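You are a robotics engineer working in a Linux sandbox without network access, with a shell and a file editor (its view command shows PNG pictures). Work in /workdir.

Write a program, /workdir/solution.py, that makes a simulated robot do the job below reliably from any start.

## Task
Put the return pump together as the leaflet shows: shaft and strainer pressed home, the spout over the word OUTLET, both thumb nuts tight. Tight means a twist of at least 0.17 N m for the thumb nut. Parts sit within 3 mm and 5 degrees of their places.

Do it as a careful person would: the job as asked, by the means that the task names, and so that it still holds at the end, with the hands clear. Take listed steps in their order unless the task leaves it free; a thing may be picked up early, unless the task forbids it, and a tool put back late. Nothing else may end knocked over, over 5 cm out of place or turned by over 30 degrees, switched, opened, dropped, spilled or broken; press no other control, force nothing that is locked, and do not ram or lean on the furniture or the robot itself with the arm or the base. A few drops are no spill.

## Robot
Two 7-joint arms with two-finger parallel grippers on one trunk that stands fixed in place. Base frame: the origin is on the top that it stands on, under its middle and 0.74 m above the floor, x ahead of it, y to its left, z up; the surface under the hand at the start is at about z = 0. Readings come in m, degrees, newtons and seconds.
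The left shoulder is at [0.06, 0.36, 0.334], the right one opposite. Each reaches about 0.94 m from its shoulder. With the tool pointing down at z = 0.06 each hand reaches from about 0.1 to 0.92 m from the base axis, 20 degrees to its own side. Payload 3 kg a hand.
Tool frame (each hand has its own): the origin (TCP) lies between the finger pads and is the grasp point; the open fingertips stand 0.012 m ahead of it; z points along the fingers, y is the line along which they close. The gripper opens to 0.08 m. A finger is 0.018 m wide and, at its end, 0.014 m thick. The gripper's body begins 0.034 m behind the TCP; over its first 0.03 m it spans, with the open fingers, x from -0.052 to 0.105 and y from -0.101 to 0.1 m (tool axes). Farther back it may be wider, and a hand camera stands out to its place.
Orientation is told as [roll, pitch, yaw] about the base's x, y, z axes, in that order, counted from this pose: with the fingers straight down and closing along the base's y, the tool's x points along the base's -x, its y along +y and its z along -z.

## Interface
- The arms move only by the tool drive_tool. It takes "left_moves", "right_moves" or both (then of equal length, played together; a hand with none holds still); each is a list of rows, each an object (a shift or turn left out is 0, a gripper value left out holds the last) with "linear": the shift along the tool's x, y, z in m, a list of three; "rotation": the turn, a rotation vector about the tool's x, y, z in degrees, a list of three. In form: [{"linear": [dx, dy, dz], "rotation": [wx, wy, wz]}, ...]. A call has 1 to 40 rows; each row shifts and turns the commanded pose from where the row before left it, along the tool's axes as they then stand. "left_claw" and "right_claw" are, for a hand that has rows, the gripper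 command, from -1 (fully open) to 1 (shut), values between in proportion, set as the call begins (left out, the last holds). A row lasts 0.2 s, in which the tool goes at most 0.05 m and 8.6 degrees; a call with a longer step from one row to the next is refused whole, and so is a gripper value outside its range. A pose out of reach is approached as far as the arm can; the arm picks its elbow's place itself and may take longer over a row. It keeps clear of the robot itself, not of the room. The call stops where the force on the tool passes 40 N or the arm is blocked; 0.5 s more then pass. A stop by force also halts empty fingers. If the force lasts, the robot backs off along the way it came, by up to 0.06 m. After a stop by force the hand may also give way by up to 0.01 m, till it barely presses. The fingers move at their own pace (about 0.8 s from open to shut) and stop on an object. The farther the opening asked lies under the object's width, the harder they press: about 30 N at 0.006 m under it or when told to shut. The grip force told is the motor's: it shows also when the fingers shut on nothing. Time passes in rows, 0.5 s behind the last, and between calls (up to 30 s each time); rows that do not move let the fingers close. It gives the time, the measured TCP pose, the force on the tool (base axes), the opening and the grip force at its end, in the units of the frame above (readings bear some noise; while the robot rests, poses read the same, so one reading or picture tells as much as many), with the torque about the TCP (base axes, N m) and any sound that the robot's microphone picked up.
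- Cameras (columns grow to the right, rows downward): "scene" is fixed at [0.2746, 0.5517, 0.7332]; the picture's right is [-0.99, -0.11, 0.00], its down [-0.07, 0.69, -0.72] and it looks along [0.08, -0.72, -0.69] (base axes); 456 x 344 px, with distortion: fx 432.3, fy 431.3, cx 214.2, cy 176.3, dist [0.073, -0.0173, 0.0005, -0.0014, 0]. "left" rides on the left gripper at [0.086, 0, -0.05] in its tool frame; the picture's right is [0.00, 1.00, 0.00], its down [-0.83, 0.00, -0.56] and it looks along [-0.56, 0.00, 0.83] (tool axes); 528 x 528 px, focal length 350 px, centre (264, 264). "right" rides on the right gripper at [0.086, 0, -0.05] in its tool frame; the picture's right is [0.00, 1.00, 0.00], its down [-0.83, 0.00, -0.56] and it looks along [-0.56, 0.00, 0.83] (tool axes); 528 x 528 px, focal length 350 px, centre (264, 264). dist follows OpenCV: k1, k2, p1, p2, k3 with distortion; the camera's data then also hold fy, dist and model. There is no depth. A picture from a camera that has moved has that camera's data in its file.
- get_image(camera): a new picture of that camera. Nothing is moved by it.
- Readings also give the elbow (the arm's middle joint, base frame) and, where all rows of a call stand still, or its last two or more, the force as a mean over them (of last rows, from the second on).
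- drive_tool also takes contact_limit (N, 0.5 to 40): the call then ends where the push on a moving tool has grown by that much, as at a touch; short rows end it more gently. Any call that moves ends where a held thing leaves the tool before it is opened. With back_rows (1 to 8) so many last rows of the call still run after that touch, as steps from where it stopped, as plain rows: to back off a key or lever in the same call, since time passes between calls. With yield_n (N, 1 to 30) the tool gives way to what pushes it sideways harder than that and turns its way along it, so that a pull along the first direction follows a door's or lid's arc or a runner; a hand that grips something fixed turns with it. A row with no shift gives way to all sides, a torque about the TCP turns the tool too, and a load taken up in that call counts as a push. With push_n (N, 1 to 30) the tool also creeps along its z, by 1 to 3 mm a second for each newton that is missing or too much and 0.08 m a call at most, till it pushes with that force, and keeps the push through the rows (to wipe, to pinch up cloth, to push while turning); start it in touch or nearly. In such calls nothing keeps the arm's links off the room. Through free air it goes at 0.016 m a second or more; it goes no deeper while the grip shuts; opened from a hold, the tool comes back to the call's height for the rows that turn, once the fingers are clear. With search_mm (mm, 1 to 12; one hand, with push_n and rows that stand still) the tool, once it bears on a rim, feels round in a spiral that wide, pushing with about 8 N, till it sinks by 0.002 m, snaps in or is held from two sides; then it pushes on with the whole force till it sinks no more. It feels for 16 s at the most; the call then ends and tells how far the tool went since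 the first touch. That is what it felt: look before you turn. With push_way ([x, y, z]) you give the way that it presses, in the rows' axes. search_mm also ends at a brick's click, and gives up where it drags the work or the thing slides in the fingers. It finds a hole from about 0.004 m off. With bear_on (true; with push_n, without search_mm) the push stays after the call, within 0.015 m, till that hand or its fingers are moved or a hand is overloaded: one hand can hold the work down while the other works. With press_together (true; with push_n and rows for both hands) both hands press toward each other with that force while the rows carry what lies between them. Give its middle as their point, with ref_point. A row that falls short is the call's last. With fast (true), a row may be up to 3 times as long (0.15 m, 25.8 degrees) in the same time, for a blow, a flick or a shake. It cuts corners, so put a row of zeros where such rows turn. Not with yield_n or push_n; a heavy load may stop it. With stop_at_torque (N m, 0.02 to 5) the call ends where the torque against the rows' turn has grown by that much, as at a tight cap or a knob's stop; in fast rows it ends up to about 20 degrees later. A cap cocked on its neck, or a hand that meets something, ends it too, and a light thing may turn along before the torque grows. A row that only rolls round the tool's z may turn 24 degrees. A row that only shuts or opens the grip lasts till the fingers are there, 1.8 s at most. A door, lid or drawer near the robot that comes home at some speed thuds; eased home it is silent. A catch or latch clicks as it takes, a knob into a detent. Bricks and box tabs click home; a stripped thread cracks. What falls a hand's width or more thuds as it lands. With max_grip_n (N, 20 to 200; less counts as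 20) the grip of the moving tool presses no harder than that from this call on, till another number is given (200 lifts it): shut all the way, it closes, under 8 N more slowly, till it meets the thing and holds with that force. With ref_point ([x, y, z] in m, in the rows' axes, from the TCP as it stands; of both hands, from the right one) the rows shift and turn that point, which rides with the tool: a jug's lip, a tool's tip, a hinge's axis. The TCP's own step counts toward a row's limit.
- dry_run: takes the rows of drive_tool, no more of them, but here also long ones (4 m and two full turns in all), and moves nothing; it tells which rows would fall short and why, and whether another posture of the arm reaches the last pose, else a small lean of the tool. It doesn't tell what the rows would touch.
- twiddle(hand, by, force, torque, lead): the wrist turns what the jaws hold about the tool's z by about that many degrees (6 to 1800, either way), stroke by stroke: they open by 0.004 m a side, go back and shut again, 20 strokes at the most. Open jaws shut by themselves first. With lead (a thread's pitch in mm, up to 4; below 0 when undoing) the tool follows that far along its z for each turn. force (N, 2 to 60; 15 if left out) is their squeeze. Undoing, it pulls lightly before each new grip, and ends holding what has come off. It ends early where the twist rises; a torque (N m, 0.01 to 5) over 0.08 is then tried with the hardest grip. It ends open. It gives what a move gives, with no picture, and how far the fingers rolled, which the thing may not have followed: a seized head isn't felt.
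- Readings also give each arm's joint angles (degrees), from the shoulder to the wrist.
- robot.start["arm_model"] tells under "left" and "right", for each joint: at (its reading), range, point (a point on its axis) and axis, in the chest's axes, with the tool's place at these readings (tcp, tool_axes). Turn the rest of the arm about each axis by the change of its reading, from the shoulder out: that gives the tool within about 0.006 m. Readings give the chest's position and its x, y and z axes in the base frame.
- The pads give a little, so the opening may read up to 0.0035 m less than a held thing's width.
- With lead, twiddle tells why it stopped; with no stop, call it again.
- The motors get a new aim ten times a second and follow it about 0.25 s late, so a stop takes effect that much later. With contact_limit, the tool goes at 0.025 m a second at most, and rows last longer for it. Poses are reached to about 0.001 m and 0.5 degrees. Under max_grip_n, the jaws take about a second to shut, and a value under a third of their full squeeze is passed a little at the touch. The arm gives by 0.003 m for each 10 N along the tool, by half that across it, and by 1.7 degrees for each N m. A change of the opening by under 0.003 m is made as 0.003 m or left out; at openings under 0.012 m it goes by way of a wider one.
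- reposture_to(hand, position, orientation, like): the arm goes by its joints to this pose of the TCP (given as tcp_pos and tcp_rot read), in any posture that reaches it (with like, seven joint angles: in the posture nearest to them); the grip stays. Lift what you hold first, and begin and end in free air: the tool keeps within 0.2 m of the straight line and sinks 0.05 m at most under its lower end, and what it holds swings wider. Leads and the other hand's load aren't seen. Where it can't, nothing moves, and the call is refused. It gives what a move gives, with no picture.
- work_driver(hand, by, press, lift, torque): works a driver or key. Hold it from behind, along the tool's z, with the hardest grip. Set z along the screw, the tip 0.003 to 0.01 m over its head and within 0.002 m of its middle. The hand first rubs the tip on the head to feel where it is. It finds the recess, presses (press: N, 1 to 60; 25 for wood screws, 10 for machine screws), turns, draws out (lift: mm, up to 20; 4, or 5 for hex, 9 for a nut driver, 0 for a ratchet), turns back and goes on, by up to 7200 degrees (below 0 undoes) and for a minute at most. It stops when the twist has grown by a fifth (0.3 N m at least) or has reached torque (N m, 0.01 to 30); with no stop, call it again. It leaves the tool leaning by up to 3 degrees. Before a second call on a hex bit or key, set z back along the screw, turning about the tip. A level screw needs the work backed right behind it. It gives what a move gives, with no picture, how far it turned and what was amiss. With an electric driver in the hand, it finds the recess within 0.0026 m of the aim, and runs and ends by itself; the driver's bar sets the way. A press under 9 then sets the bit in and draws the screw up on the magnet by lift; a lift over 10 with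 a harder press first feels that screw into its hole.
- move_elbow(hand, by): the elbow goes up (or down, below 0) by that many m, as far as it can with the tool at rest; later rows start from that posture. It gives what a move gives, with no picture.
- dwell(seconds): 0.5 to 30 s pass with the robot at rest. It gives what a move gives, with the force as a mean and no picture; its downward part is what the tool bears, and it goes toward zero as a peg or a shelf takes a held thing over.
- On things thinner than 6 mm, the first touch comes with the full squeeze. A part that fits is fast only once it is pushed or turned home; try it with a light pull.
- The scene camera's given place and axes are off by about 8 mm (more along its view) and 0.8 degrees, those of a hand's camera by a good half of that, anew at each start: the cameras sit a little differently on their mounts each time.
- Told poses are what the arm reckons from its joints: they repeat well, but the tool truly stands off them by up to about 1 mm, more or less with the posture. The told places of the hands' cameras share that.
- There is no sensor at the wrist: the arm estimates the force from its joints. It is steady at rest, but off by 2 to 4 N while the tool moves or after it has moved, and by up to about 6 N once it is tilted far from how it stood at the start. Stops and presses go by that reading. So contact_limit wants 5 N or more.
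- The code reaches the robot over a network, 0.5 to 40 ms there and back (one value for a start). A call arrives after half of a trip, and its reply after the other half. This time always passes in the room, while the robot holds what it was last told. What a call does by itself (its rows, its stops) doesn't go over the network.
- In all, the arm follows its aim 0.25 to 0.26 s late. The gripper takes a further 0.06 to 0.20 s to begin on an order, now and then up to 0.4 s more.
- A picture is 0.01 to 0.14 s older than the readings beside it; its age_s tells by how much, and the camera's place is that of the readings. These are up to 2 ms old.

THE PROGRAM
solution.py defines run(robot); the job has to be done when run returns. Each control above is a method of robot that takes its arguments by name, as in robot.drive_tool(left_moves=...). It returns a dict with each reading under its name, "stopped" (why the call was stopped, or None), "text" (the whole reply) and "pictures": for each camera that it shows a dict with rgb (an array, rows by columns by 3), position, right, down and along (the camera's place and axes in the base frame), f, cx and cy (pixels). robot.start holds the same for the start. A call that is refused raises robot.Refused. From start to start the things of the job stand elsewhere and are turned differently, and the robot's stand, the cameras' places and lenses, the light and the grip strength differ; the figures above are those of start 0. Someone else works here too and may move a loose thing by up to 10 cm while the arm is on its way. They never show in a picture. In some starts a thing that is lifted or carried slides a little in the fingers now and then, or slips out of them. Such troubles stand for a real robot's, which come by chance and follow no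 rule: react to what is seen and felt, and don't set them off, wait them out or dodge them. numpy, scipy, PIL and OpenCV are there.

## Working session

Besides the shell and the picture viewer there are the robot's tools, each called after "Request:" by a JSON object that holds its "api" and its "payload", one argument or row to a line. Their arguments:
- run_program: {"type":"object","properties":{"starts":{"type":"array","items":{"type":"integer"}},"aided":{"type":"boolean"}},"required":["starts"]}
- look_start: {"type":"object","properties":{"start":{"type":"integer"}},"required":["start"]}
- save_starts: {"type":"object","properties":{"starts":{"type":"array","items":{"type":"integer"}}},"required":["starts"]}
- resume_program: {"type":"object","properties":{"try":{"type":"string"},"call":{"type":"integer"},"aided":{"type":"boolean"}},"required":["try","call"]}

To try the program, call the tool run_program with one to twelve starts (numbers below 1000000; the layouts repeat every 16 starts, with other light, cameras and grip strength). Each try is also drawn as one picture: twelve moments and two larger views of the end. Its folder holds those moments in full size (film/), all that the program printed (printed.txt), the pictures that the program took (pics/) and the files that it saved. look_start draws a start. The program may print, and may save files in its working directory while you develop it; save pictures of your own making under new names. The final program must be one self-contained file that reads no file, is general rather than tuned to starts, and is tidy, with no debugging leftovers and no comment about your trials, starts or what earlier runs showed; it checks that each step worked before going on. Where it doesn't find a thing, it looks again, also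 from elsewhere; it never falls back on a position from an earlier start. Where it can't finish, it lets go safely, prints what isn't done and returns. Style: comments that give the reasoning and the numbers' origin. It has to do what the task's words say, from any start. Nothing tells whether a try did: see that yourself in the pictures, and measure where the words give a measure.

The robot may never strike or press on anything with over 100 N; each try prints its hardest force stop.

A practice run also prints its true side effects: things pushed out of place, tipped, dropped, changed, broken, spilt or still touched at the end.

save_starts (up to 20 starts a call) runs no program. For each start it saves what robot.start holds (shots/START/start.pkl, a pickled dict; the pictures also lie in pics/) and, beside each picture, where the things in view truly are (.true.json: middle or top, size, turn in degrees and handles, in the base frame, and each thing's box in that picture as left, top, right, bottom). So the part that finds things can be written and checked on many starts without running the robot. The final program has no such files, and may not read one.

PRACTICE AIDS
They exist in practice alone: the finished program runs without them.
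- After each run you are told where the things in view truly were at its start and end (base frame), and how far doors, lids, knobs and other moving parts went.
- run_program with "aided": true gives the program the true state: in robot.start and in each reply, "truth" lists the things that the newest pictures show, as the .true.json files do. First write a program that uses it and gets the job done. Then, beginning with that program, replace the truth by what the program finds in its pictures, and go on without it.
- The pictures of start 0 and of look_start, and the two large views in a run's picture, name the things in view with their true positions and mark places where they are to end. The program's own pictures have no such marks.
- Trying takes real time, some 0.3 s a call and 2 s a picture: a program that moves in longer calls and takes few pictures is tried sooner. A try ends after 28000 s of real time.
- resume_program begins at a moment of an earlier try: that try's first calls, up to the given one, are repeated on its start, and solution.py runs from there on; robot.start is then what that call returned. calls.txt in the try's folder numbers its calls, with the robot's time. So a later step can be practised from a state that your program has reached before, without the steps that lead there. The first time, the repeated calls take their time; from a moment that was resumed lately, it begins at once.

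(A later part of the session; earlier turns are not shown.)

```bash
cd /workdir && cat src/g_plan.py src/z_run.py
```

```text
# ------------------------------------------------------------------ choosing a hand and a grip
STAND_OFF = 0.06  # from this far before a grip, the hand's camera has the part in the middle of its picture
TIPS = np.array([[0.009, 0, 0.012], [-0.009, 0, 0.012]])  # the corners of the fingertips
# Costs of a plan: up to EASY no joint, obstacle or lean is near its limit; beyond HOPELESS it is not tried.
EASY, HOPELESS = 6.0, 16.0
# A way to take a part: the pose of the point between the pads, the part's width there, how far below that
# point the fingertips may reach, an extra cost, and how far behind that point the TCP stays.
Grip = collections.namedtuple("Grip", "pinch width depth cost back", defaults=[0.0])


def grip(height, tilt=0.0, spin=0.0):
    """A tool pose in a part's frame: the TCP on its axis, the fingers leaning about their closing line."""
    return pose(EZ * height, turn(EZ, spin) @ POINTING_DOWN @ turn(EY, tilt))


def centring_grips(part, where):
    """The grips that centre a part at rest between the pads; leaning ones reach no deeper than a straight one."""
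    lying = abs(where[2, 2]) < 0.9
    tools = [where @ grip(part.grip_at, tilt, spin) for tilt in range(-180, 180, 15)
             for spin in range(0, 360, 180 if lying else 30)]
    return [Grip(tool, part.width, np.inf if lying else 0.012, 0) for tool in tools
            if angle_between(tool[:3, 2], -EZ) < (62 if lying else 47)]


def pinches(ring, where):
    """Squeezed from outside the ring gives way, so it is pinched by its wall, 5 mm from the fingertips."""
    walls = [where @ grip(ring.grip_at, 0, spin) @ pose(EY * side * RING.solids[0].radius)
             for spin in range(0, 360, 15) for side in (1, -1)]
    return [Grip(wall @ pose(axes=turn(EY, tilt)), ring.width, 0.008, 0, back=0.007)
            for wall in walls for tilt in range(-45, 46, 15)]


def rough_grips(part, where):
    """Grips from any side, to get a part that is not upright out of a corner; it may twist as they close."""
    if where[2, 2] > 0.9 or part.shape in (RING, COVER):
        return []
    skin, middle, found = apply(where, part.skin), part.shape.middle[2], []
    # Beyond these leans the camera, or the gripper's back, meets the bench.
    for spin, tilt in itertools.product(range(0, 360, 15), (-50, -25, 0, 25, 50)):
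        axes = level_axes(where) @ turn(EZ, spin) @ POINTING_DOWN @ turn(EY, tilt)
        lengthwise = abs(axes[:, 1] @ where[:3, 2]) > 0.6
        if part.shape is STRAINER and lengthwise:
            continue  # a finger would go into its open end, and carry it off
        for along in (0, 0.01 - middle, middle - 0.01) if middle > 0.025 and not lengthwise else (0,):
            point = apply(where, EZ * (middle + along))
            local = (skin - point) @ axes
            between_pads = local[np.abs(local[:, 0]) < 0.011, 1]
            for depth, aside in itertools.product((np.inf, 5 * MM), (0, 0.01, -0.01)):
                width = np.ptp(between_pads) + 2 * abs(aside)
                centre = point + axes[:, 1] * ((between_pads.min() + between_pads.max()) / 2 + aside)
                cost = 1 + 3 * abs(np.sin(np.radians(2 * spin))) + (depth < np.inf) + 200 * abs(aside) + 30 * abs(along)
                found += [Grip(pose(centre, axes), width, depth, cost)] * int(width < OPEN - 0.012)
    return found


def lean_cost(tool, lying):
    """A part that lies has to be turned upright, so leaning by 45 degrees at both ends is normal for it."""
    return (angle_between(tool[:3, 2], -EZ) / (60 if lying else 45)) ** 2


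def lifted(tool, part, held, level):
    """The tool pose raised until the part in it, and the fingers, are at least at this level."""
    lowest = min(apply(tool @ inverse(held), part.shape.corners)[:, 2].min(), tool[2, 3] - 0.02)
    return shifted(tool, EZ * max(0.0, level - lowest))


class Plan:
    """One hand takes a part where it has a certain width, and brings it to a target pose."""

    def __init__(self, cost, hand=None, held=None, width=0.0):
        self.cost, self.hand, self.width = cost, hand, width
        self.target, self.is_relay, self.troubles, self.sink = None, False, 0, 0.0
        self.held = held  # the tool's pose in the part's frame
        # Wide enough for some millimetres of error; inside the ring there is less room.
        self.opening = min(OPEN, width + (0.012 if width < 0.005 else 0.018))

    def by(self, hand):
        plan = copy.copy(self)
        plan.hand = hand
        return plan


class Planner(Mover):
    def __init__(self, robot):
        super().__init__(robot)
        self.costs = {}  # of the ways weighed for the present choice

    def misses(self, hand, tool):
        """How often much the same pose of this hand has not worked out."""
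        gaps = [apart(failed, tool) for who, failed in self.setbacks if who == hand]
        return sum(distance < 0.03 and angle < 25 for distance, angle in gaps)

    def options(self, part, where, grips=None):
        """Plans that begin with these grips, each raised until the fingers clear the bench, boards and rails."""
        grips = (pinches if part.shape is RING else centring_grips)(part, where) if grips is None else grips
        corners, plans = apply(where, part.shape.corners), []
        supports = [piece for piece in self.pieces([part.name])
                    if piece.top < max(corners[:, 2].min(), 0) + 0.012 and piece.distance(corners).min() < 0.04]
        for pinch, width, depth, cost, back in grips:
            tool, plan = pinch @ pose((0, 0, -back)), Plan(cost, width=width)
            tips = apply(tool, TIPS)[:, 2].min()
            raised = max(0, pinch[2, 3] - depth - tips, 0.5 * MM - tips)
            fingers = apply(tool, np.vstack([finger_skin(plan.opening), finger_skin(width)]))
            for piece in supports:
                over = piece.distance(fingers * (1, 1, 0) + EZ * (piece.top - MM)) < 0.5 * MM
                raised = max(raised, piece.top + 0.5 * MM - fingers[over, 2].min(initial=1))
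            plan.held, bite = inverse(where) @ shifted(tool, EZ * raised), pinch[2, 3] - tips - raised
            if bite > MM and part.hull.distance(apply(plan.held, HAND_SKIN)).min() > 4 * MM:
                # With little of the pads below the part's middle, the fingers are to feel for what is under it.
                plan.sink = 3 * MM if bite < 4 * MM else 0.0
                plan.cost += lean_cost(tool, abs(where[2, 2]) < 0.9) * (1 + shortfall(bite, 6 * MM) * 4)
                plan.cost += 3 * shortfall(bite, 6 * MM)
                plans += [plan.by(hand) for hand in HANDS]
        return plans

    def way_to_grip(self, tool):
        """Free air, stand-off and grip."""
        stand_off = tool @ pose((0, 0, -STAND_OFF))
        return [shifted(stand_off, EZ * max(0.03, TRAVEL_FLOOR + 0.05 - stand_off[2, 3])), stand_off, tool]

    def way_to_target(self, part, held, target):
        """Free air and target."""
        tool = target @ held
        level = max([TRAVEL_FLOOR] + [piece.top + 0.028 for piece in self.pieces([part.name])
                                      if piece.distance(target[:3, 3] * (1, 1, 0) + EZ * (piece.top - MM)) < 0.05])
        return [lifted(tool, part, held, level), tool]

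    def way_cost(self, hand, part, way, opening):
        key = hand, len(way), opening, (way[-1].round(3) + 0.0).tobytes()
        if key not in self.costs:
            tools = [way[-2]] + [shifted(way[-1], EZ * rise) for rise in (2 * MM, 0.04)]
            room = min(self.hand_room(tool, opening, [part.name]) for tool in tools)
            self.costs[key] = np.inf if room < 1.5 * MM else (
                self.best_posture(hand, way, start=READY)[0] + 2 * shortfall(room, 0.012)
                + 2 * self.misses(hand, way[-1]))
        return self.costs[key]

    def plan_target(self, part, taken, targets, best):
        """A better plan than the best so far, with this grip and one of some target poses, or else that one."""
        for target in targets:
            tool = target @ taken.held
            cost = taken.cost + lean_cost(tool, abs(taken.held[2, 2]) < 0.8)
            if cost + 0.4 < best.cost and angle_between(tool[:3, 2], -EZ) < 65:
                way = self.way_to_target(part, taken.held, target)
                cost += self.way_cost(taken.hand, part, way, taken.width + 0.008)
                if cost < best.cost:
                    best = copy.copy(taken)
                    best.cost, best.target = cost, target
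        return best

    def plan(self, part, where, options, targets, worst):
        """The cheapest of some grips with one of some target poses, if one costs less than the worst."""
        best = Plan(worst)
        for taken in sorted(map(copy.copy, options), key=lambda plan: plan.cost):
            downward = any(angle_between((target @ taken.held)[:3, 2], -EZ) < 65 for target in targets)
            if downward and taken.cost + 1.0 < best.cost:
                taken.cost += self.way_cost(taken.hand, part, self.way_to_grip(where @ taken.held), taken.opening)
                best = self.plan_target(part, taken, targets, best)
        return best if best.hand else None

    def free_places(self, part, near, count):
        """Places on the bench, well inside its edges and reach, with room all round; the nearest first."""
        points = grid((0.2, -0.33), (0.44, 0.33), 0.03).reshape(-1, 3) + EZ * 0.009
        room = np.min([piece.distance(points) for piece in self.pieces([part.name]) + TRUNK], 0)
        cost = length(points - near) + 3 * np.clip(0.11 - room, 0, None)
        places = []
        for point in points[room > 0.05][cost[room > 0.05].argsort()]:
            if all(length(point[:2] - place) > 0.1 for place in places):
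                places.append(point[:2])
        return places[:count]

    def choose(self, part, seats):
        """Straight to its seat if that goes well; else first to where the part can be taken better."""
        self.costs, options = {}, self.options(part, part.where)
        best = self.plan(part, part.where, options, seats, HOPELESS)
        if best and best.cost < EASY:
            return best
        # Setting a part down needs no precision, so an awkward grip counts for less there.
        worst = best.cost - 2.5 if best else HOPELESS
        options += self.options(part, part.where, rough_grips(part, part.where))
        # What lies is laid down again, and the rest as it was at first.
        upright = part.where[2, 2]
        lean = next((lean for lean, _ in part.rests if lean % 180 and abs(upright) < 0.9), part.rests[0][0])
        for place in self.free_places(part, part.middle, 3):
            for yaw in range(0, 360 if lean or not part.is_round else 1, 45):
                rest = part.resting(place, yaw, lean)
                onward = self.plan(part, rest, self.options(part, rest), seats, min(worst, EASY))
                # A hand cannot lean enough to lay down what stands on its head, but it can tip it past its balance.
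                laid = part.resting(place, yaw, 125) if upright < -0.9 else rest
                targets = part.spun(laid) if abs(upright) > 0.9 else [laid]
                relay = onward and self.plan(part, part.where, options, targets,
                                             min(HOPELESS, (worst - onward.cost) * 3))
                if relay:
                    best, worst, relay.is_relay = relay, onward.cost + relay.cost / 3, True
            if worst < EASY - 1:
                break
        return best


# ------------------------------------------------------------------ the whole job
class Assembler(Screwer):
    def __init__(self, robot):
        super().__init__(robot)
        self.tight = []

    def assemble(self):
        self.look_round()
        self.fit_part(self.shaft)
        self.fit_part(self.impeller)
        if self.sounds[-1:] == ["pop"]:
            self.push_home(self.shaft)  # the impeller has pulled it out of its catch
        self.fit_part(self.ring)
        self.fit_part(self.cover)
        for nut in self.nuts:
            self.fit_part(nut)
            self.work_nut(self.run_down, nut)
        # The cover rocks on its seal, so the nut that was tightened first is tried again after the other.
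        for nut in self.nuts[::-1] + self.nuts[1:]:
            if self.work_nut(self.tighten, nut):
                self.tight.append(nut)
        self.fit_part(self.strainer)

    def stand_back(self):
        """Put down what is still held, and take both hands away from the work."""
        if self.carried:
            part = next(part for part in self.parts if not part.placed)
            try:
                self.put_aside(part)
            except Trouble:
                if self.carried:
                    self.lower_anywhere(part)
        for hand in HANDS:
            self.withdraw(hand, rise=0.03)

    def left_undone(self):
        return ([f"{part.name} not fitted" for part in self.parts if not part.placed]
                + [f"{nut.name} not tight" for nut in self.nuts if nut not in self.tight])


def run(robot):
    assembler = Assembler(robot)
    for work in (assembler.assemble, assembler.stand_back):
        try:
            work()
        except Exception as trouble:  # whatever stops the work, the hands are still to let go and stand back
            print(f"Stopped: {trouble}")
    undone = assembler.left_undone()
    print("Not done: " + ", ".join(undone) if undone else "The pump is assembled.")
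```

```bash
cd /workdir && cat src/i_carry.py src/j_fit.py
```

```text
# ------------------------------------------------------------------ taking, carrying and putting down
TOUCH = 7.0  # N; the force reading itself wanders by up to 4 N while the tool moves


class Carrier(Watcher):
    def __init__(self, robot):
        super().__init__(robot)
        self.carried = None  # the plan of the part that is in a hand

    def holds(self, hand):
        """Whether anything is between the shut fingers: empty ones read 0, a pinched ring 2 mm or more."""
        if self.now[hand + "_grasp_force"] < 10:
            self.fingers(hand, 0)  # a stop by force halts the fingers where they are
        return self.gap(hand) > MM

    def check_hold(self, plan):
        """The pads give by up to 3.5 mm. A part that is only to be laid elsewhere may be held in any way."""
        if not self.holds(plan.hand):
            raise Trouble("it has left the fingers")
        gap = self.gap(plan.hand)
        if not plan.is_relay and not min(0.7 * plan.width, plan.width - 4 * MM) < gap < plan.width + 4 * MM:
            plan.is_relay = True
            raise Trouble("it sits askew in the fingers")

    def reach(self, part):
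        """Bring a hand to just before a grip, and give its plan; None if things are not where they were thought."""
        plan = self.choose(part, part.seats(self.body.where))
        if plan is None:
            self.note(part, None)
            raise Trouble("no grip on it is in reach")
        hand = plan.hand
        self.go(hand, self.way_to_grip(part.where @ plan.held))
        self.fingers(hand, OPEN)
        view = self.picture(hand)
        if not self.still_there(part, view) or self.neighbours_moved(part, view):
            return None
        way = self.way_to_grip(part.where @ plan.held)
        self.fingers(hand, plan.opening)
        if not self.in_reach(hand, *way):
            self.setbacks.append((hand, way[-1]))
            return None
        self.glide(hand, *way[:2])
        if self.still_there(part, self.picture(hand)):
            return plan
        self.withdraw(hand)
        return None

    def take(self, part, plan):
        hand, tool = plan.hand, part.where @ plan.held
        self.line(hand, self.way_to_grip(tool)[1], shifted(tool, EZ * plan.sink), step=3 * MM, contact_limit=TOUCH + 3)
        if plan.sink and self.aim[hand] is not None:
            self.line(hand, shifted(tool, -EZ * plan.sink), step=MM, contact_limit=TOUCH)
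            self.line(hand, self.tool(hand))
        arrived = apart(self.tool(hand), tool)[0] < 3 * MM + plan.sink / 3
        if arrived:
            self.fingers(hand, 0)
        narrowest = 0.3 * part.width if plan.is_relay else min(0.7 * part.width, part.width - 3.5 * MM)
        if not arrived or not narrowest < self.gap(hand) < min(plan.width + 4 * MM, plan.opening - 3 * MM):
            self.setbacks.append((hand, tool))
            self.fingers(hand, plan.opening)
            raise Trouble("the fingers did not get hold of it")
        self.carried, self.load[hand] = plan, apply(inverse(plan.held), part.shape.corners[::3])
        self.note(part, None)
        # First straight up, out of the shaft's socket.
        self.glide(hand, shifted(tool, EZ * (0.025 if part is self.shaft else 0.01)), step=4 * MM)
        self.withdraw(hand)

    def withdraw(self, hand, skip=(), rise=0.0):
        """Into free air: straight up if there is room for that, else back along the fingers first."""
        start, ways = self.commanded(hand), []
        for corner in (start, start @ pose((0, 0, -STAND_OFF))):
            lowest = apply(corner, np.vstack([finger_skin(OPEN), HAND_SKIN, self.load[hand]]))[:, 2].min()
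            up = max(TRAVEL_FLOOR - lowest, start[2, 3] + rise - corner[2, 3], 0)
            ways.append([corner, shifted(corner, EZ * up)])
        rooms = [min(self.hand_room(between(a, b, share), self.gap(hand), skip)
                     for a, b in ((start, way[0]), way) for share in (0.4, 0.7, 1)) for way in ways]
        if rooms[0] < 2 * MM and rooms[1] > rooms[0] + MM:
            ways = ways[1:]
        if apart(start, ways[0][-1])[0] > MM:
            shorter = [[way[0], between(*way, 0.6)] for way in ways]
            way = next((way for way in ways + shorter if self.in_reach(hand, *way)), ways[0])
            self.glide(hand, *way, step=0.012)

    def carry(self, part, plan):
        """To free air above the plan's target."""
        way = self.way_to_target(part, plan.held, plan.target)
        self.go(plan.hand, way)
        if not self.in_reach(plan.hand, *way):
            self.setbacks.append((plan.hand, way[-1]))
            raise Trouble("the arm cannot bring it down there")
        self.glide(plan.hand, way[0])
        self.check_hold(plan)

    def let_go(self, part, plan):
        """Take the load off the arm first, or it would spring on as the fingers open."""
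        hand = plan.hand
        self.line(hand, self.tool(hand), step=MM)
        self.fingers(hand, max(self.gap(hand) + 0.011, 0.0125) if part is not self.ring else 0.0125)
        self.carried, self.load[hand] = None, NO_LOAD
        self.note(part, self.tool(hand) @ inverse(plan.held))
        self.withdraw(hand, [part.name], rise=STAND_OFF)

    def set_down(self, part, plan):
        self.carry(part, plan)
        tool = plan.target @ plan.held
        # It may have slid or swung down in the fingers, so the last 40 mm are felt for.
        self.glide(plan.hand, shifted(tool, EZ * 0.04), step=0.012)
        self.line(plan.hand, shifted(tool, -EZ * MM), step=1.5 * MM, contact_limit=TOUCH)
        self.let_go(part, plan)
        self.accept(part, plan.target, [])
        self.still_there(part, self.picture(plan.hand))

    def replan(self, part, targets, worst):
        """Find the part in the hand the best of some targets; False if none costs less than the worst."""
        self.costs, self.carried.cost = {}, 0.0
        best = self.plan_target(part, self.carried, targets, Plan(worst))
        self.carried = best if best.hand else self.carried
        return best.hand is not None

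    def put_aside(self, part):
        """Lay the part in the hand on a free place."""
        places = self.free_places(part, self.tool(self.carried.hand)[:3, 3], 4)
        self.carried.is_relay = True
        # If it has slid up between the fingers, they meet the bench first and it is let go from just above.
        for level, (lean, _) in itertools.product((0, 12), part.rests):
            rests = [rest for place in places for yaw in range(0, 360, 30)
                     for rest in part.spun(part.resting(place, yaw, lean, level))]
            if self.replan(part, rests, HOPELESS):
                return self.set_down(part, self.carried)
        raise Trouble("there is no place to put it down")

    def lower_anywhere(self, part):
        """The last resort for a part that cannot be carried off: straight down until it rests on something."""
        hand = self.carried.hand
        self.line(hand, shifted(self.tool(hand), -EZ * self.tool(hand)[2, 3]), step=3 * MM, contact_limit=TOUCH)
        self.let_go(part, self.carried)

    def recover(self, part):
        """After trouble both hands go up into free air; a part that is still held gets a new target."""
        plan = self.carried
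        if plan and not self.holds(plan.hand):
            part.last_seen = self.tool(plan.hand)[:3, 3]
            self.carried, self.load[plan.hand] = None, NO_LOAD
        for hand in HANDS:
            self.withdraw(hand, [part.name])
        if self.carried:
            plan.troubles += 1
            seats = part.seats(self.body.where)
            if plan.is_relay or plan.troubles > 2 or not self.replan(part, seats, HOPELESS):
                self.put_aside(part)


# ------------------------------------------------------------------ fitting a part to the pump
FIRM = 32.0  # N; push fits take up to 25 N, and the robot stops at 40 N
SIDEWAYS_GIVE = 0.15 * MM  # per N, as the arm itself gives across the tool


class Fitter(Carrier):
    def __init__(self, robot):
        super().__init__(robot)
        self.pump = None  # the body's pose, as the working hand's camera has it

    def over_seat(self, part, plan, level):
        """The tool pose that has the held part on its seat's axis, with its lower end at a level."""
        spin = self.body.where[:3, :3].T @ plan.target[:3, :3]
        return self.pump @ part.seat(level) @ pose(axes=spin) @ plan.held

    def level(self, plan):
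        return (inverse(self.pump) @ self.tool(plan.hand) @ inverse(plan.held))[2, 3]

    def seen_in_hand(self, part, plan, views):
        """Between flat pads a part can only slide along them and swing about their closing line."""
        tool = self.tool(plan.hand)
        shape = part.shape.among(self.assembly(), plan.held @ inverse(tool) @ self.pump, by_tone=False)
        slides = grid((-0.012, -0.012), (0.012, 0.012), MM).reshape(-1, 3)[:, [0, 2, 1]] @ tool[:3, :3].T
        swing_step = np.degrees(1.5 * MM / length(part.shape.corners - plan.held[:3, 3]).max())
        swings = np.arange(-round(22 / swing_step), round(22 / swing_step) + 1) * swing_step
        guesses = [tool @ pose(axes=turn(EY, swing)) @ inverse(plan.held) for swing in swings]
        small = [view.coarse(max(1, int(0.9 * MM / view.pixel_size(tool[:3, 3])))) for view in views]
        masks = [view.free(within=length(view.eye[:3, 3] - tool[:3, 3]) + 0.02) for view in small]
        scores = np.array([match(shape, guess, small, masks, slides)[0] for guess in guesses])
        # It most likely lies as it was taken, so a change has to show clearly.
        scores -= 6 * length(slides) + np.abs(swings[:, None]) / 300
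        swing, slide = np.unravel_index(scores.argmax(), scores.shape)
        guesses = [tool @ inverse(plan.held), shifted(guesses[swing], slides[slide])]
        spread = [1.5 * MM, 0.5 * MM, 1.5 * MM, 0.7, 2, 0.7]
        if part is self.cover:
            # It is held by its round intake, which may also roll between the pads.
            guesses += [guess @ pose(axes=turn(EZ, roll)) for guess in guesses for roll in (-10, -5, 5, 10)]
            spread[3] = spread[5] = 2
        if part is self.ring:
            # So may the ring's round wall, which tips the far side up or down.
            across = plan.held[:3, 1]
            wall = across * (across @ plan.held[:3, 3])
            guesses += [guess @ pose(wall, turn(np.cross(EZ, across), roll)) @ pose(-wall)
                        for guess in guesses for roll in (-24, -16, -8, 8, 16, 24)]
            spread = [2.5 * MM, 1 * MM, 2.5 * MM, 4, 4, 4]
        kept, *others = [rated_fit(shape, guess, views, spread, axes=tool[:3, :3]) for guess in guesses]
        moved = plainest(others)
        return moved if moved[1] > kept[1] + 0.06 else kept

    def side_view(self, part, plan):
        """A hand's own camera sees a swing about its closing line end on; the other one can see it from the side."""
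        where, across = self.tool(plan.hand) @ inverse(plan.held), heading(self.tool(plan.hand)[:3, 1])
        azimuths = [across + side + skew for side in (0, 180) for skew in (-50, -35, -15, 15, 35, 50)]
        for distance in (0.22, 0.28, 0.35):
            directions = [way for way in itertools.product(azimuths, (15, 30)) if self.in_sight(where[:3, 3], *way)]
            view = self.look(where[:3, 3], distance, directions, [other(plan.hand)])
            if view:
                self.make_way(plan.hand, where[:3, 3])
                body = self.seen_body([view], [apply(where, part.shape.corners)])
                view.told = self.pump @ inverse(body) @ view.told
                return [view]
        return []

    def take_aim(self, part, plan, from_aside):
        """Part and pump are seen in the same pictures, so that the errors of arm and camera drop out."""
        hand = plan.hand
        views = [self.picture(hand)]
        self.check_hold(plan)
        self.pump = self.seen_body(views, [apply(self.tool(hand) @ inverse(plan.held), part.shape.corners)])
        where, score = self.seen_in_hand(part, plan, views)
        # In one picture alone a part that has swung looks much like one that has slid, the thin shaft most of all.
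        shift, swing = apart(where @ plan.held, self.tool(hand))
        doubtful = part is self.shaft or shift > 3 * MM or swing > 4
        if from_aside or doubtful or score < PLAIN:
            views += self.side_view(part, plan)
            where, score = self.seen_in_hand(part, plan, views)
        if score > 0.4 and (len(views) > 1 or from_aside or not doubtful):
            plan.held = inverse(where) @ self.tool(hand)
        if self.hand_room(self.over_seat(part, plan, part.released), self.gap(hand) + 0.006, [part.name]) < -MM:
            plan.troubles += 2
            raise Trouble("it has slid too far in the fingers")

    def feel_down(self, part, plan, level, aside=0.0):
        """Lower a part towards a level, until it touches something."""
        self.line(plan.hand, shifted(self.over_seat(part, plan, level), aside),
                  step=1.5 * MM, contact_limit=TOUCH, rest=3)

    def raise_to(self, plan, level):
        if self.level(plan) < level - MM:
            self.glide(plan.hand, shifted(self.tool(plan.hand), EZ * (level - self.level(plan))), step=3 * MM)

    def enter(self, part, plan, aside):
        """Lower a part this far beside its aim until it is in or stands on a rim; gives the force reading before."""
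        hand, above = plan.hand, part.meets + 4 * MM
        self.raise_to(plan, above)
        self.line(hand, shifted(self.over_seat(part, plan, self.level(plan)), aside), step=3 * MM, contact_limit=TOUCH)
        self.feel_down(part, plan, above, aside)
        free = self.force(hand)
        if self.level(plan) < above + 2 * MM:
            # Friction in its joints keeps the arm up to 1 mm beside the commanded way; that is steered against.
            drift = (self.tool(hand) - self.commanded(hand))[:3, 3] * (1, 1, 0)
            self.line(hand, shifted(self.commanded(hand), -drift))
            self.feel_down(part, plan, part.entered - 2 * MM * (part is not self.ring), aside - drift)
            if part is not self.ring:
                # The impeller rubs on the shaft from the start.
                self.push(plan, free, part.entered, lambda _: 26 if part is self.impeller else TOUCH)
        return free

    def gauge(self, nut, plan):
        """A nut goes only 2 mm onto its stud unturned, too little to go by a picture: its rim feels the stud's top."""
        self.enter(nut, plan, self.tool(plan.hand)[:3, 1] * (3.5 * MM, 3.5 * MM, 0))
        if nut.meets - 2.3 * MM < self.level(plan) < nut.meets + 4 * MM:
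            self.pump = shifted(self.pump, EZ * (self.level(plan) - nut.meets))

    def feel_in(self, part, plan, tries):
        """Try the aim, then the likeliest places round it; gives the force reading in free air once the part is in."""
        hand, places = plan.hand, grid((-4 * MM,) * 2, (4 * MM,) * 2, 0.25 * MM).reshape(-1, 3)
        sight = unit((self.tool(hand) @ CAMERA_ON_TOOL)[:3, 2] * (1, 1, 0))
        doubt = length(places) - 0.3 * np.abs(places @ sight)  # a picture tells least along its line of sight
        for _ in range(tries):
            aside = places[doubt.argmin()]
            free = self.enter(part, plan, aside)
            # The ring is let go above the impeller, a little higher if the finger inside it touches that first.
            if self.level(plan) < part.entered + 12 * MM * (part is self.ring):
                return free
            # The chamfers catch a part from about 1 mm off, and just beyond that they push it towards the hole.
            touched = (self.tool(hand) - self.over_seat(part, plan, self.level(plan)))[:3, 3] * (1, 1, 0)
            doubt[(length(places - touched) < 1.4 * MM) | (length(places - aside) < 0.6 * MM)] = np.inf
            nudge = (self.force(hand) - free) * (1, 1, 0)
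            doubt -= 0.15 * places @ nudge / max(length(nudge), 4)
        return None

    def push(self, plan, free, level, limit):
        """Push down in strides, giving way sideways, to a level, a snap or a force that depends on the friction."""
        hand, snaps, friction = plan.hand, self.sounds.count("snap"), 0.0
        for _ in range(60):
            force, left = self.force(hand) - free, self.level(plan) - level
            if left > 6 * MM:
                friction = force[2]
            if left < 0 or force[2] > min(FIRM, limit(friction)):
                return
            if self.sounds.count("snap") > snaps and limit(friction) >= FIRM:
                return
            sideways = force * (1, 1, 0)
            give = unit(sideways) * np.clip(length(sideways) - 2, 0, 6) * SIDEWAYS_GIVE
            # The arm gives by 1 mm for every 4 to 5 N, so a stride that meets a stop adds that much force.
            stride = np.clip(min(left - 8 * MM, (38 - force[2]) / 5 * MM), MM, 5 * MM)
            self.line(hand, shifted(self.commanded(hand), give - EZ * stride), step=MM, rest=3)

    def press(self, part, plan, free, friction=0.0):
        """Bring a part that has entered right home: until it snaps in, or the force rises over its friction."""
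        if part.snaps:
            self.push(plan, free, part.seated - 6 * MM, lambda _: FIRM)
            return self.sounds[-1:] == ["snap"]
        if part in self.nuts:
            # One that meets nothing has gone down beside its stud, and would fall if it were let go.
            self.push(plan, free, part.released - 3 * MM, lambda _: TOUCH + 2)
            return abs(self.level(plan) - part.released - 0.3 * MM) < 2 * MM
        # The impeller stops just short of the floor of its well: forced against that, it unseats the shaft.
        level = part.released - 2 * MM * (part is not self.impeller)
        self.push(plan, free, level, lambda rubbing: max(rubbing, friction) + 5)
        return self.level(plan) < part.released + 2 * MM

    def mount(self, part, plan):
        """Put the part in the hand on its seat and let go; False if it is on, but still has to be pressed home."""
        hand, hover = plan.hand, max(part.meets, COLLAR_TOP * MM) + 12 * MM
        self.carry(part, plan)
        self.pump = self.body.where
        self.line(hand, self.over_seat(part, plan, hover), step=4 * MM, contact_limit=TOUCH)
        for from_aside, tries in ((False, 3), (True, 7)):
            self.take_aim(part, plan, from_aside)
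            if part in self.nuts:
                self.gauge(part, plan)
            free = self.feel_in(part, plan, 1 if part is self.ring else tries)
            home = free is not None and (part is self.ring or self.press(part, plan, free))
            if free is not None and not home and part is self.shaft and part.has_fallen:
                # Its ends look alike, but only one of them catches.
                self.raise_to(plan, hover)
                plan.held, plan.is_relay = end_for_end(SHAFT, pose()) @ plan.held, True
                raise Trouble("it does not snap in, and is to be turned end for end")
            # Pulled off again, the impeller would take the shaft with it.
            if home or (free is not None and (part.snaps or part is self.impeller)):
                self.let_go(part, plan)
                return home
            self.raise_to(plan, hover)
        self.setbacks.append((hand, plan.target @ plan.held))
        raise Trouble("it does not go onto its seat")

    def confirm(self, part, hand, level, play=2.5 * MM):
        """See that a part sits on its seat, at most this play above a level; in doubt, from two more sides."""
        guess, views = part.seat(level), [self.picture(hand)]
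        spread = [1.5 * MM, 1.5 * MM, 2 * MM, 2, 2, 2 * (not part.is_round)]
        for azimuths in (range(0, 180, 30), range(180, 360, 30), None):
            where, score = self.seen_on_pump(part, views, guess, spread)
            shift = length(apply(where, part.shape.middle) - apply(guess, part.shape.middle))
            straight = angle_between(where[:3, 2], EZ) < 5
            if score > SEATED and shift < 2.5 * MM and where[2, 3] < level + play and straight:
                part.placed = True
                return self.note(part, self.body.where @ guess)
            if azimuths:
                view = self.look(apply(self.body.where @ guess, part.shape.corners[-1] * EZ), 0.17,
                                 itertools.product(azimuths, (40, 55)))
                views += [view] if view else []
        self.note(part, None)
        raise Trouble("it does not show on its seat")

    def next_step(self, part):
        """Do whatever brings a part nearer to its seat from where it is now."""
        level = part.released if part in self.nuts else part.seated
        if self.carried and self.carried.is_relay:
            self.set_down(part, self.carried)
        elif self.carried:
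            hand = self.carried.hand
            if self.mount(part, self.carried):
                # Rubbing on the shaft, the impeller may have slid up in the fingers and stopped short.
                self.confirm(part, hand, level, 1.5 * MM if part is self.impeller else 2.5 * MM)
            else:
                self.spot_on_seat(part, [self.picture(hand)])
        elif part.where is None:
            self.find(part)
        elif self.is_started(part):
            hand = self.push_home(part)
            if part.snaps and self.sounds[-1:] != ["snap"]:
                raise Trouble("it does not snap in")
            self.confirm(part, hand, level)
        else:
            plan = self.reach(part)
            if plan:
                self.take(part, plan)

    def push_home(self, part):
        """Press on top of a part that stands on its seat, with the fingertips; gives the hand."""
        top = part.shape.corners[:, 2].max() - MM * (part is self.impeller)  # its disc is felt 1 mm under its hub
        plans = [Plan(0, hand, grip(top + TIPS[0, 2], 0, spin)) for hand in HANDS for spin in range(0, 360, 45)]
        ways = [[shifted(part.where @ plan.held, EZ * STAND_OFF), self.body.where @ part.seat(part.seated) @ plan.held]
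                for plan in plans]
        plan, way = min(zip(plans, ways), key=lambda pair: self.best_posture(pair[0].hand, pair[1])[0])
        hand, plan.target = plan.hand, part.where
        self.go(hand, way)
        if part.snaps or part is self.impeller:
            # On the impeller the fingers bear on its upper disc, and leave room for its hub between them.
            self.glide(hand, way[0], opening=0.0 if part.snaps else 0.022)
            self.pump = self.seen_body([self.picture(hand)])
            self.feel_down(part, plan, self.level(plan) - STAND_OFF + 5 * MM)
            free = self.force(hand)
            self.feel_down(part, plan, part.seated)
            self.press(part, plan, free, friction=FIRM)  # the way left is too short to measure the friction
            self.glide(hand, way[0], step=0.01)
        self.fingers(hand, OPEN)
        return hand

    def fit_part(self, part):
        troubles, shaken, self.sounds = 0, False, []
        for _ in range(40):
            try:
                if shaken:
                    self.recover(part)
                shaken = False
                self.next_step(part)
            except Trouble as trouble:
                print(f"{part.name}: {trouble}")
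                troubles, shaken = troubles + 1, True
            if part.placed or troubles > 10:
                break
        if not part.placed:
            raise Trouble(f"the {part.name} could not be fitted")
```

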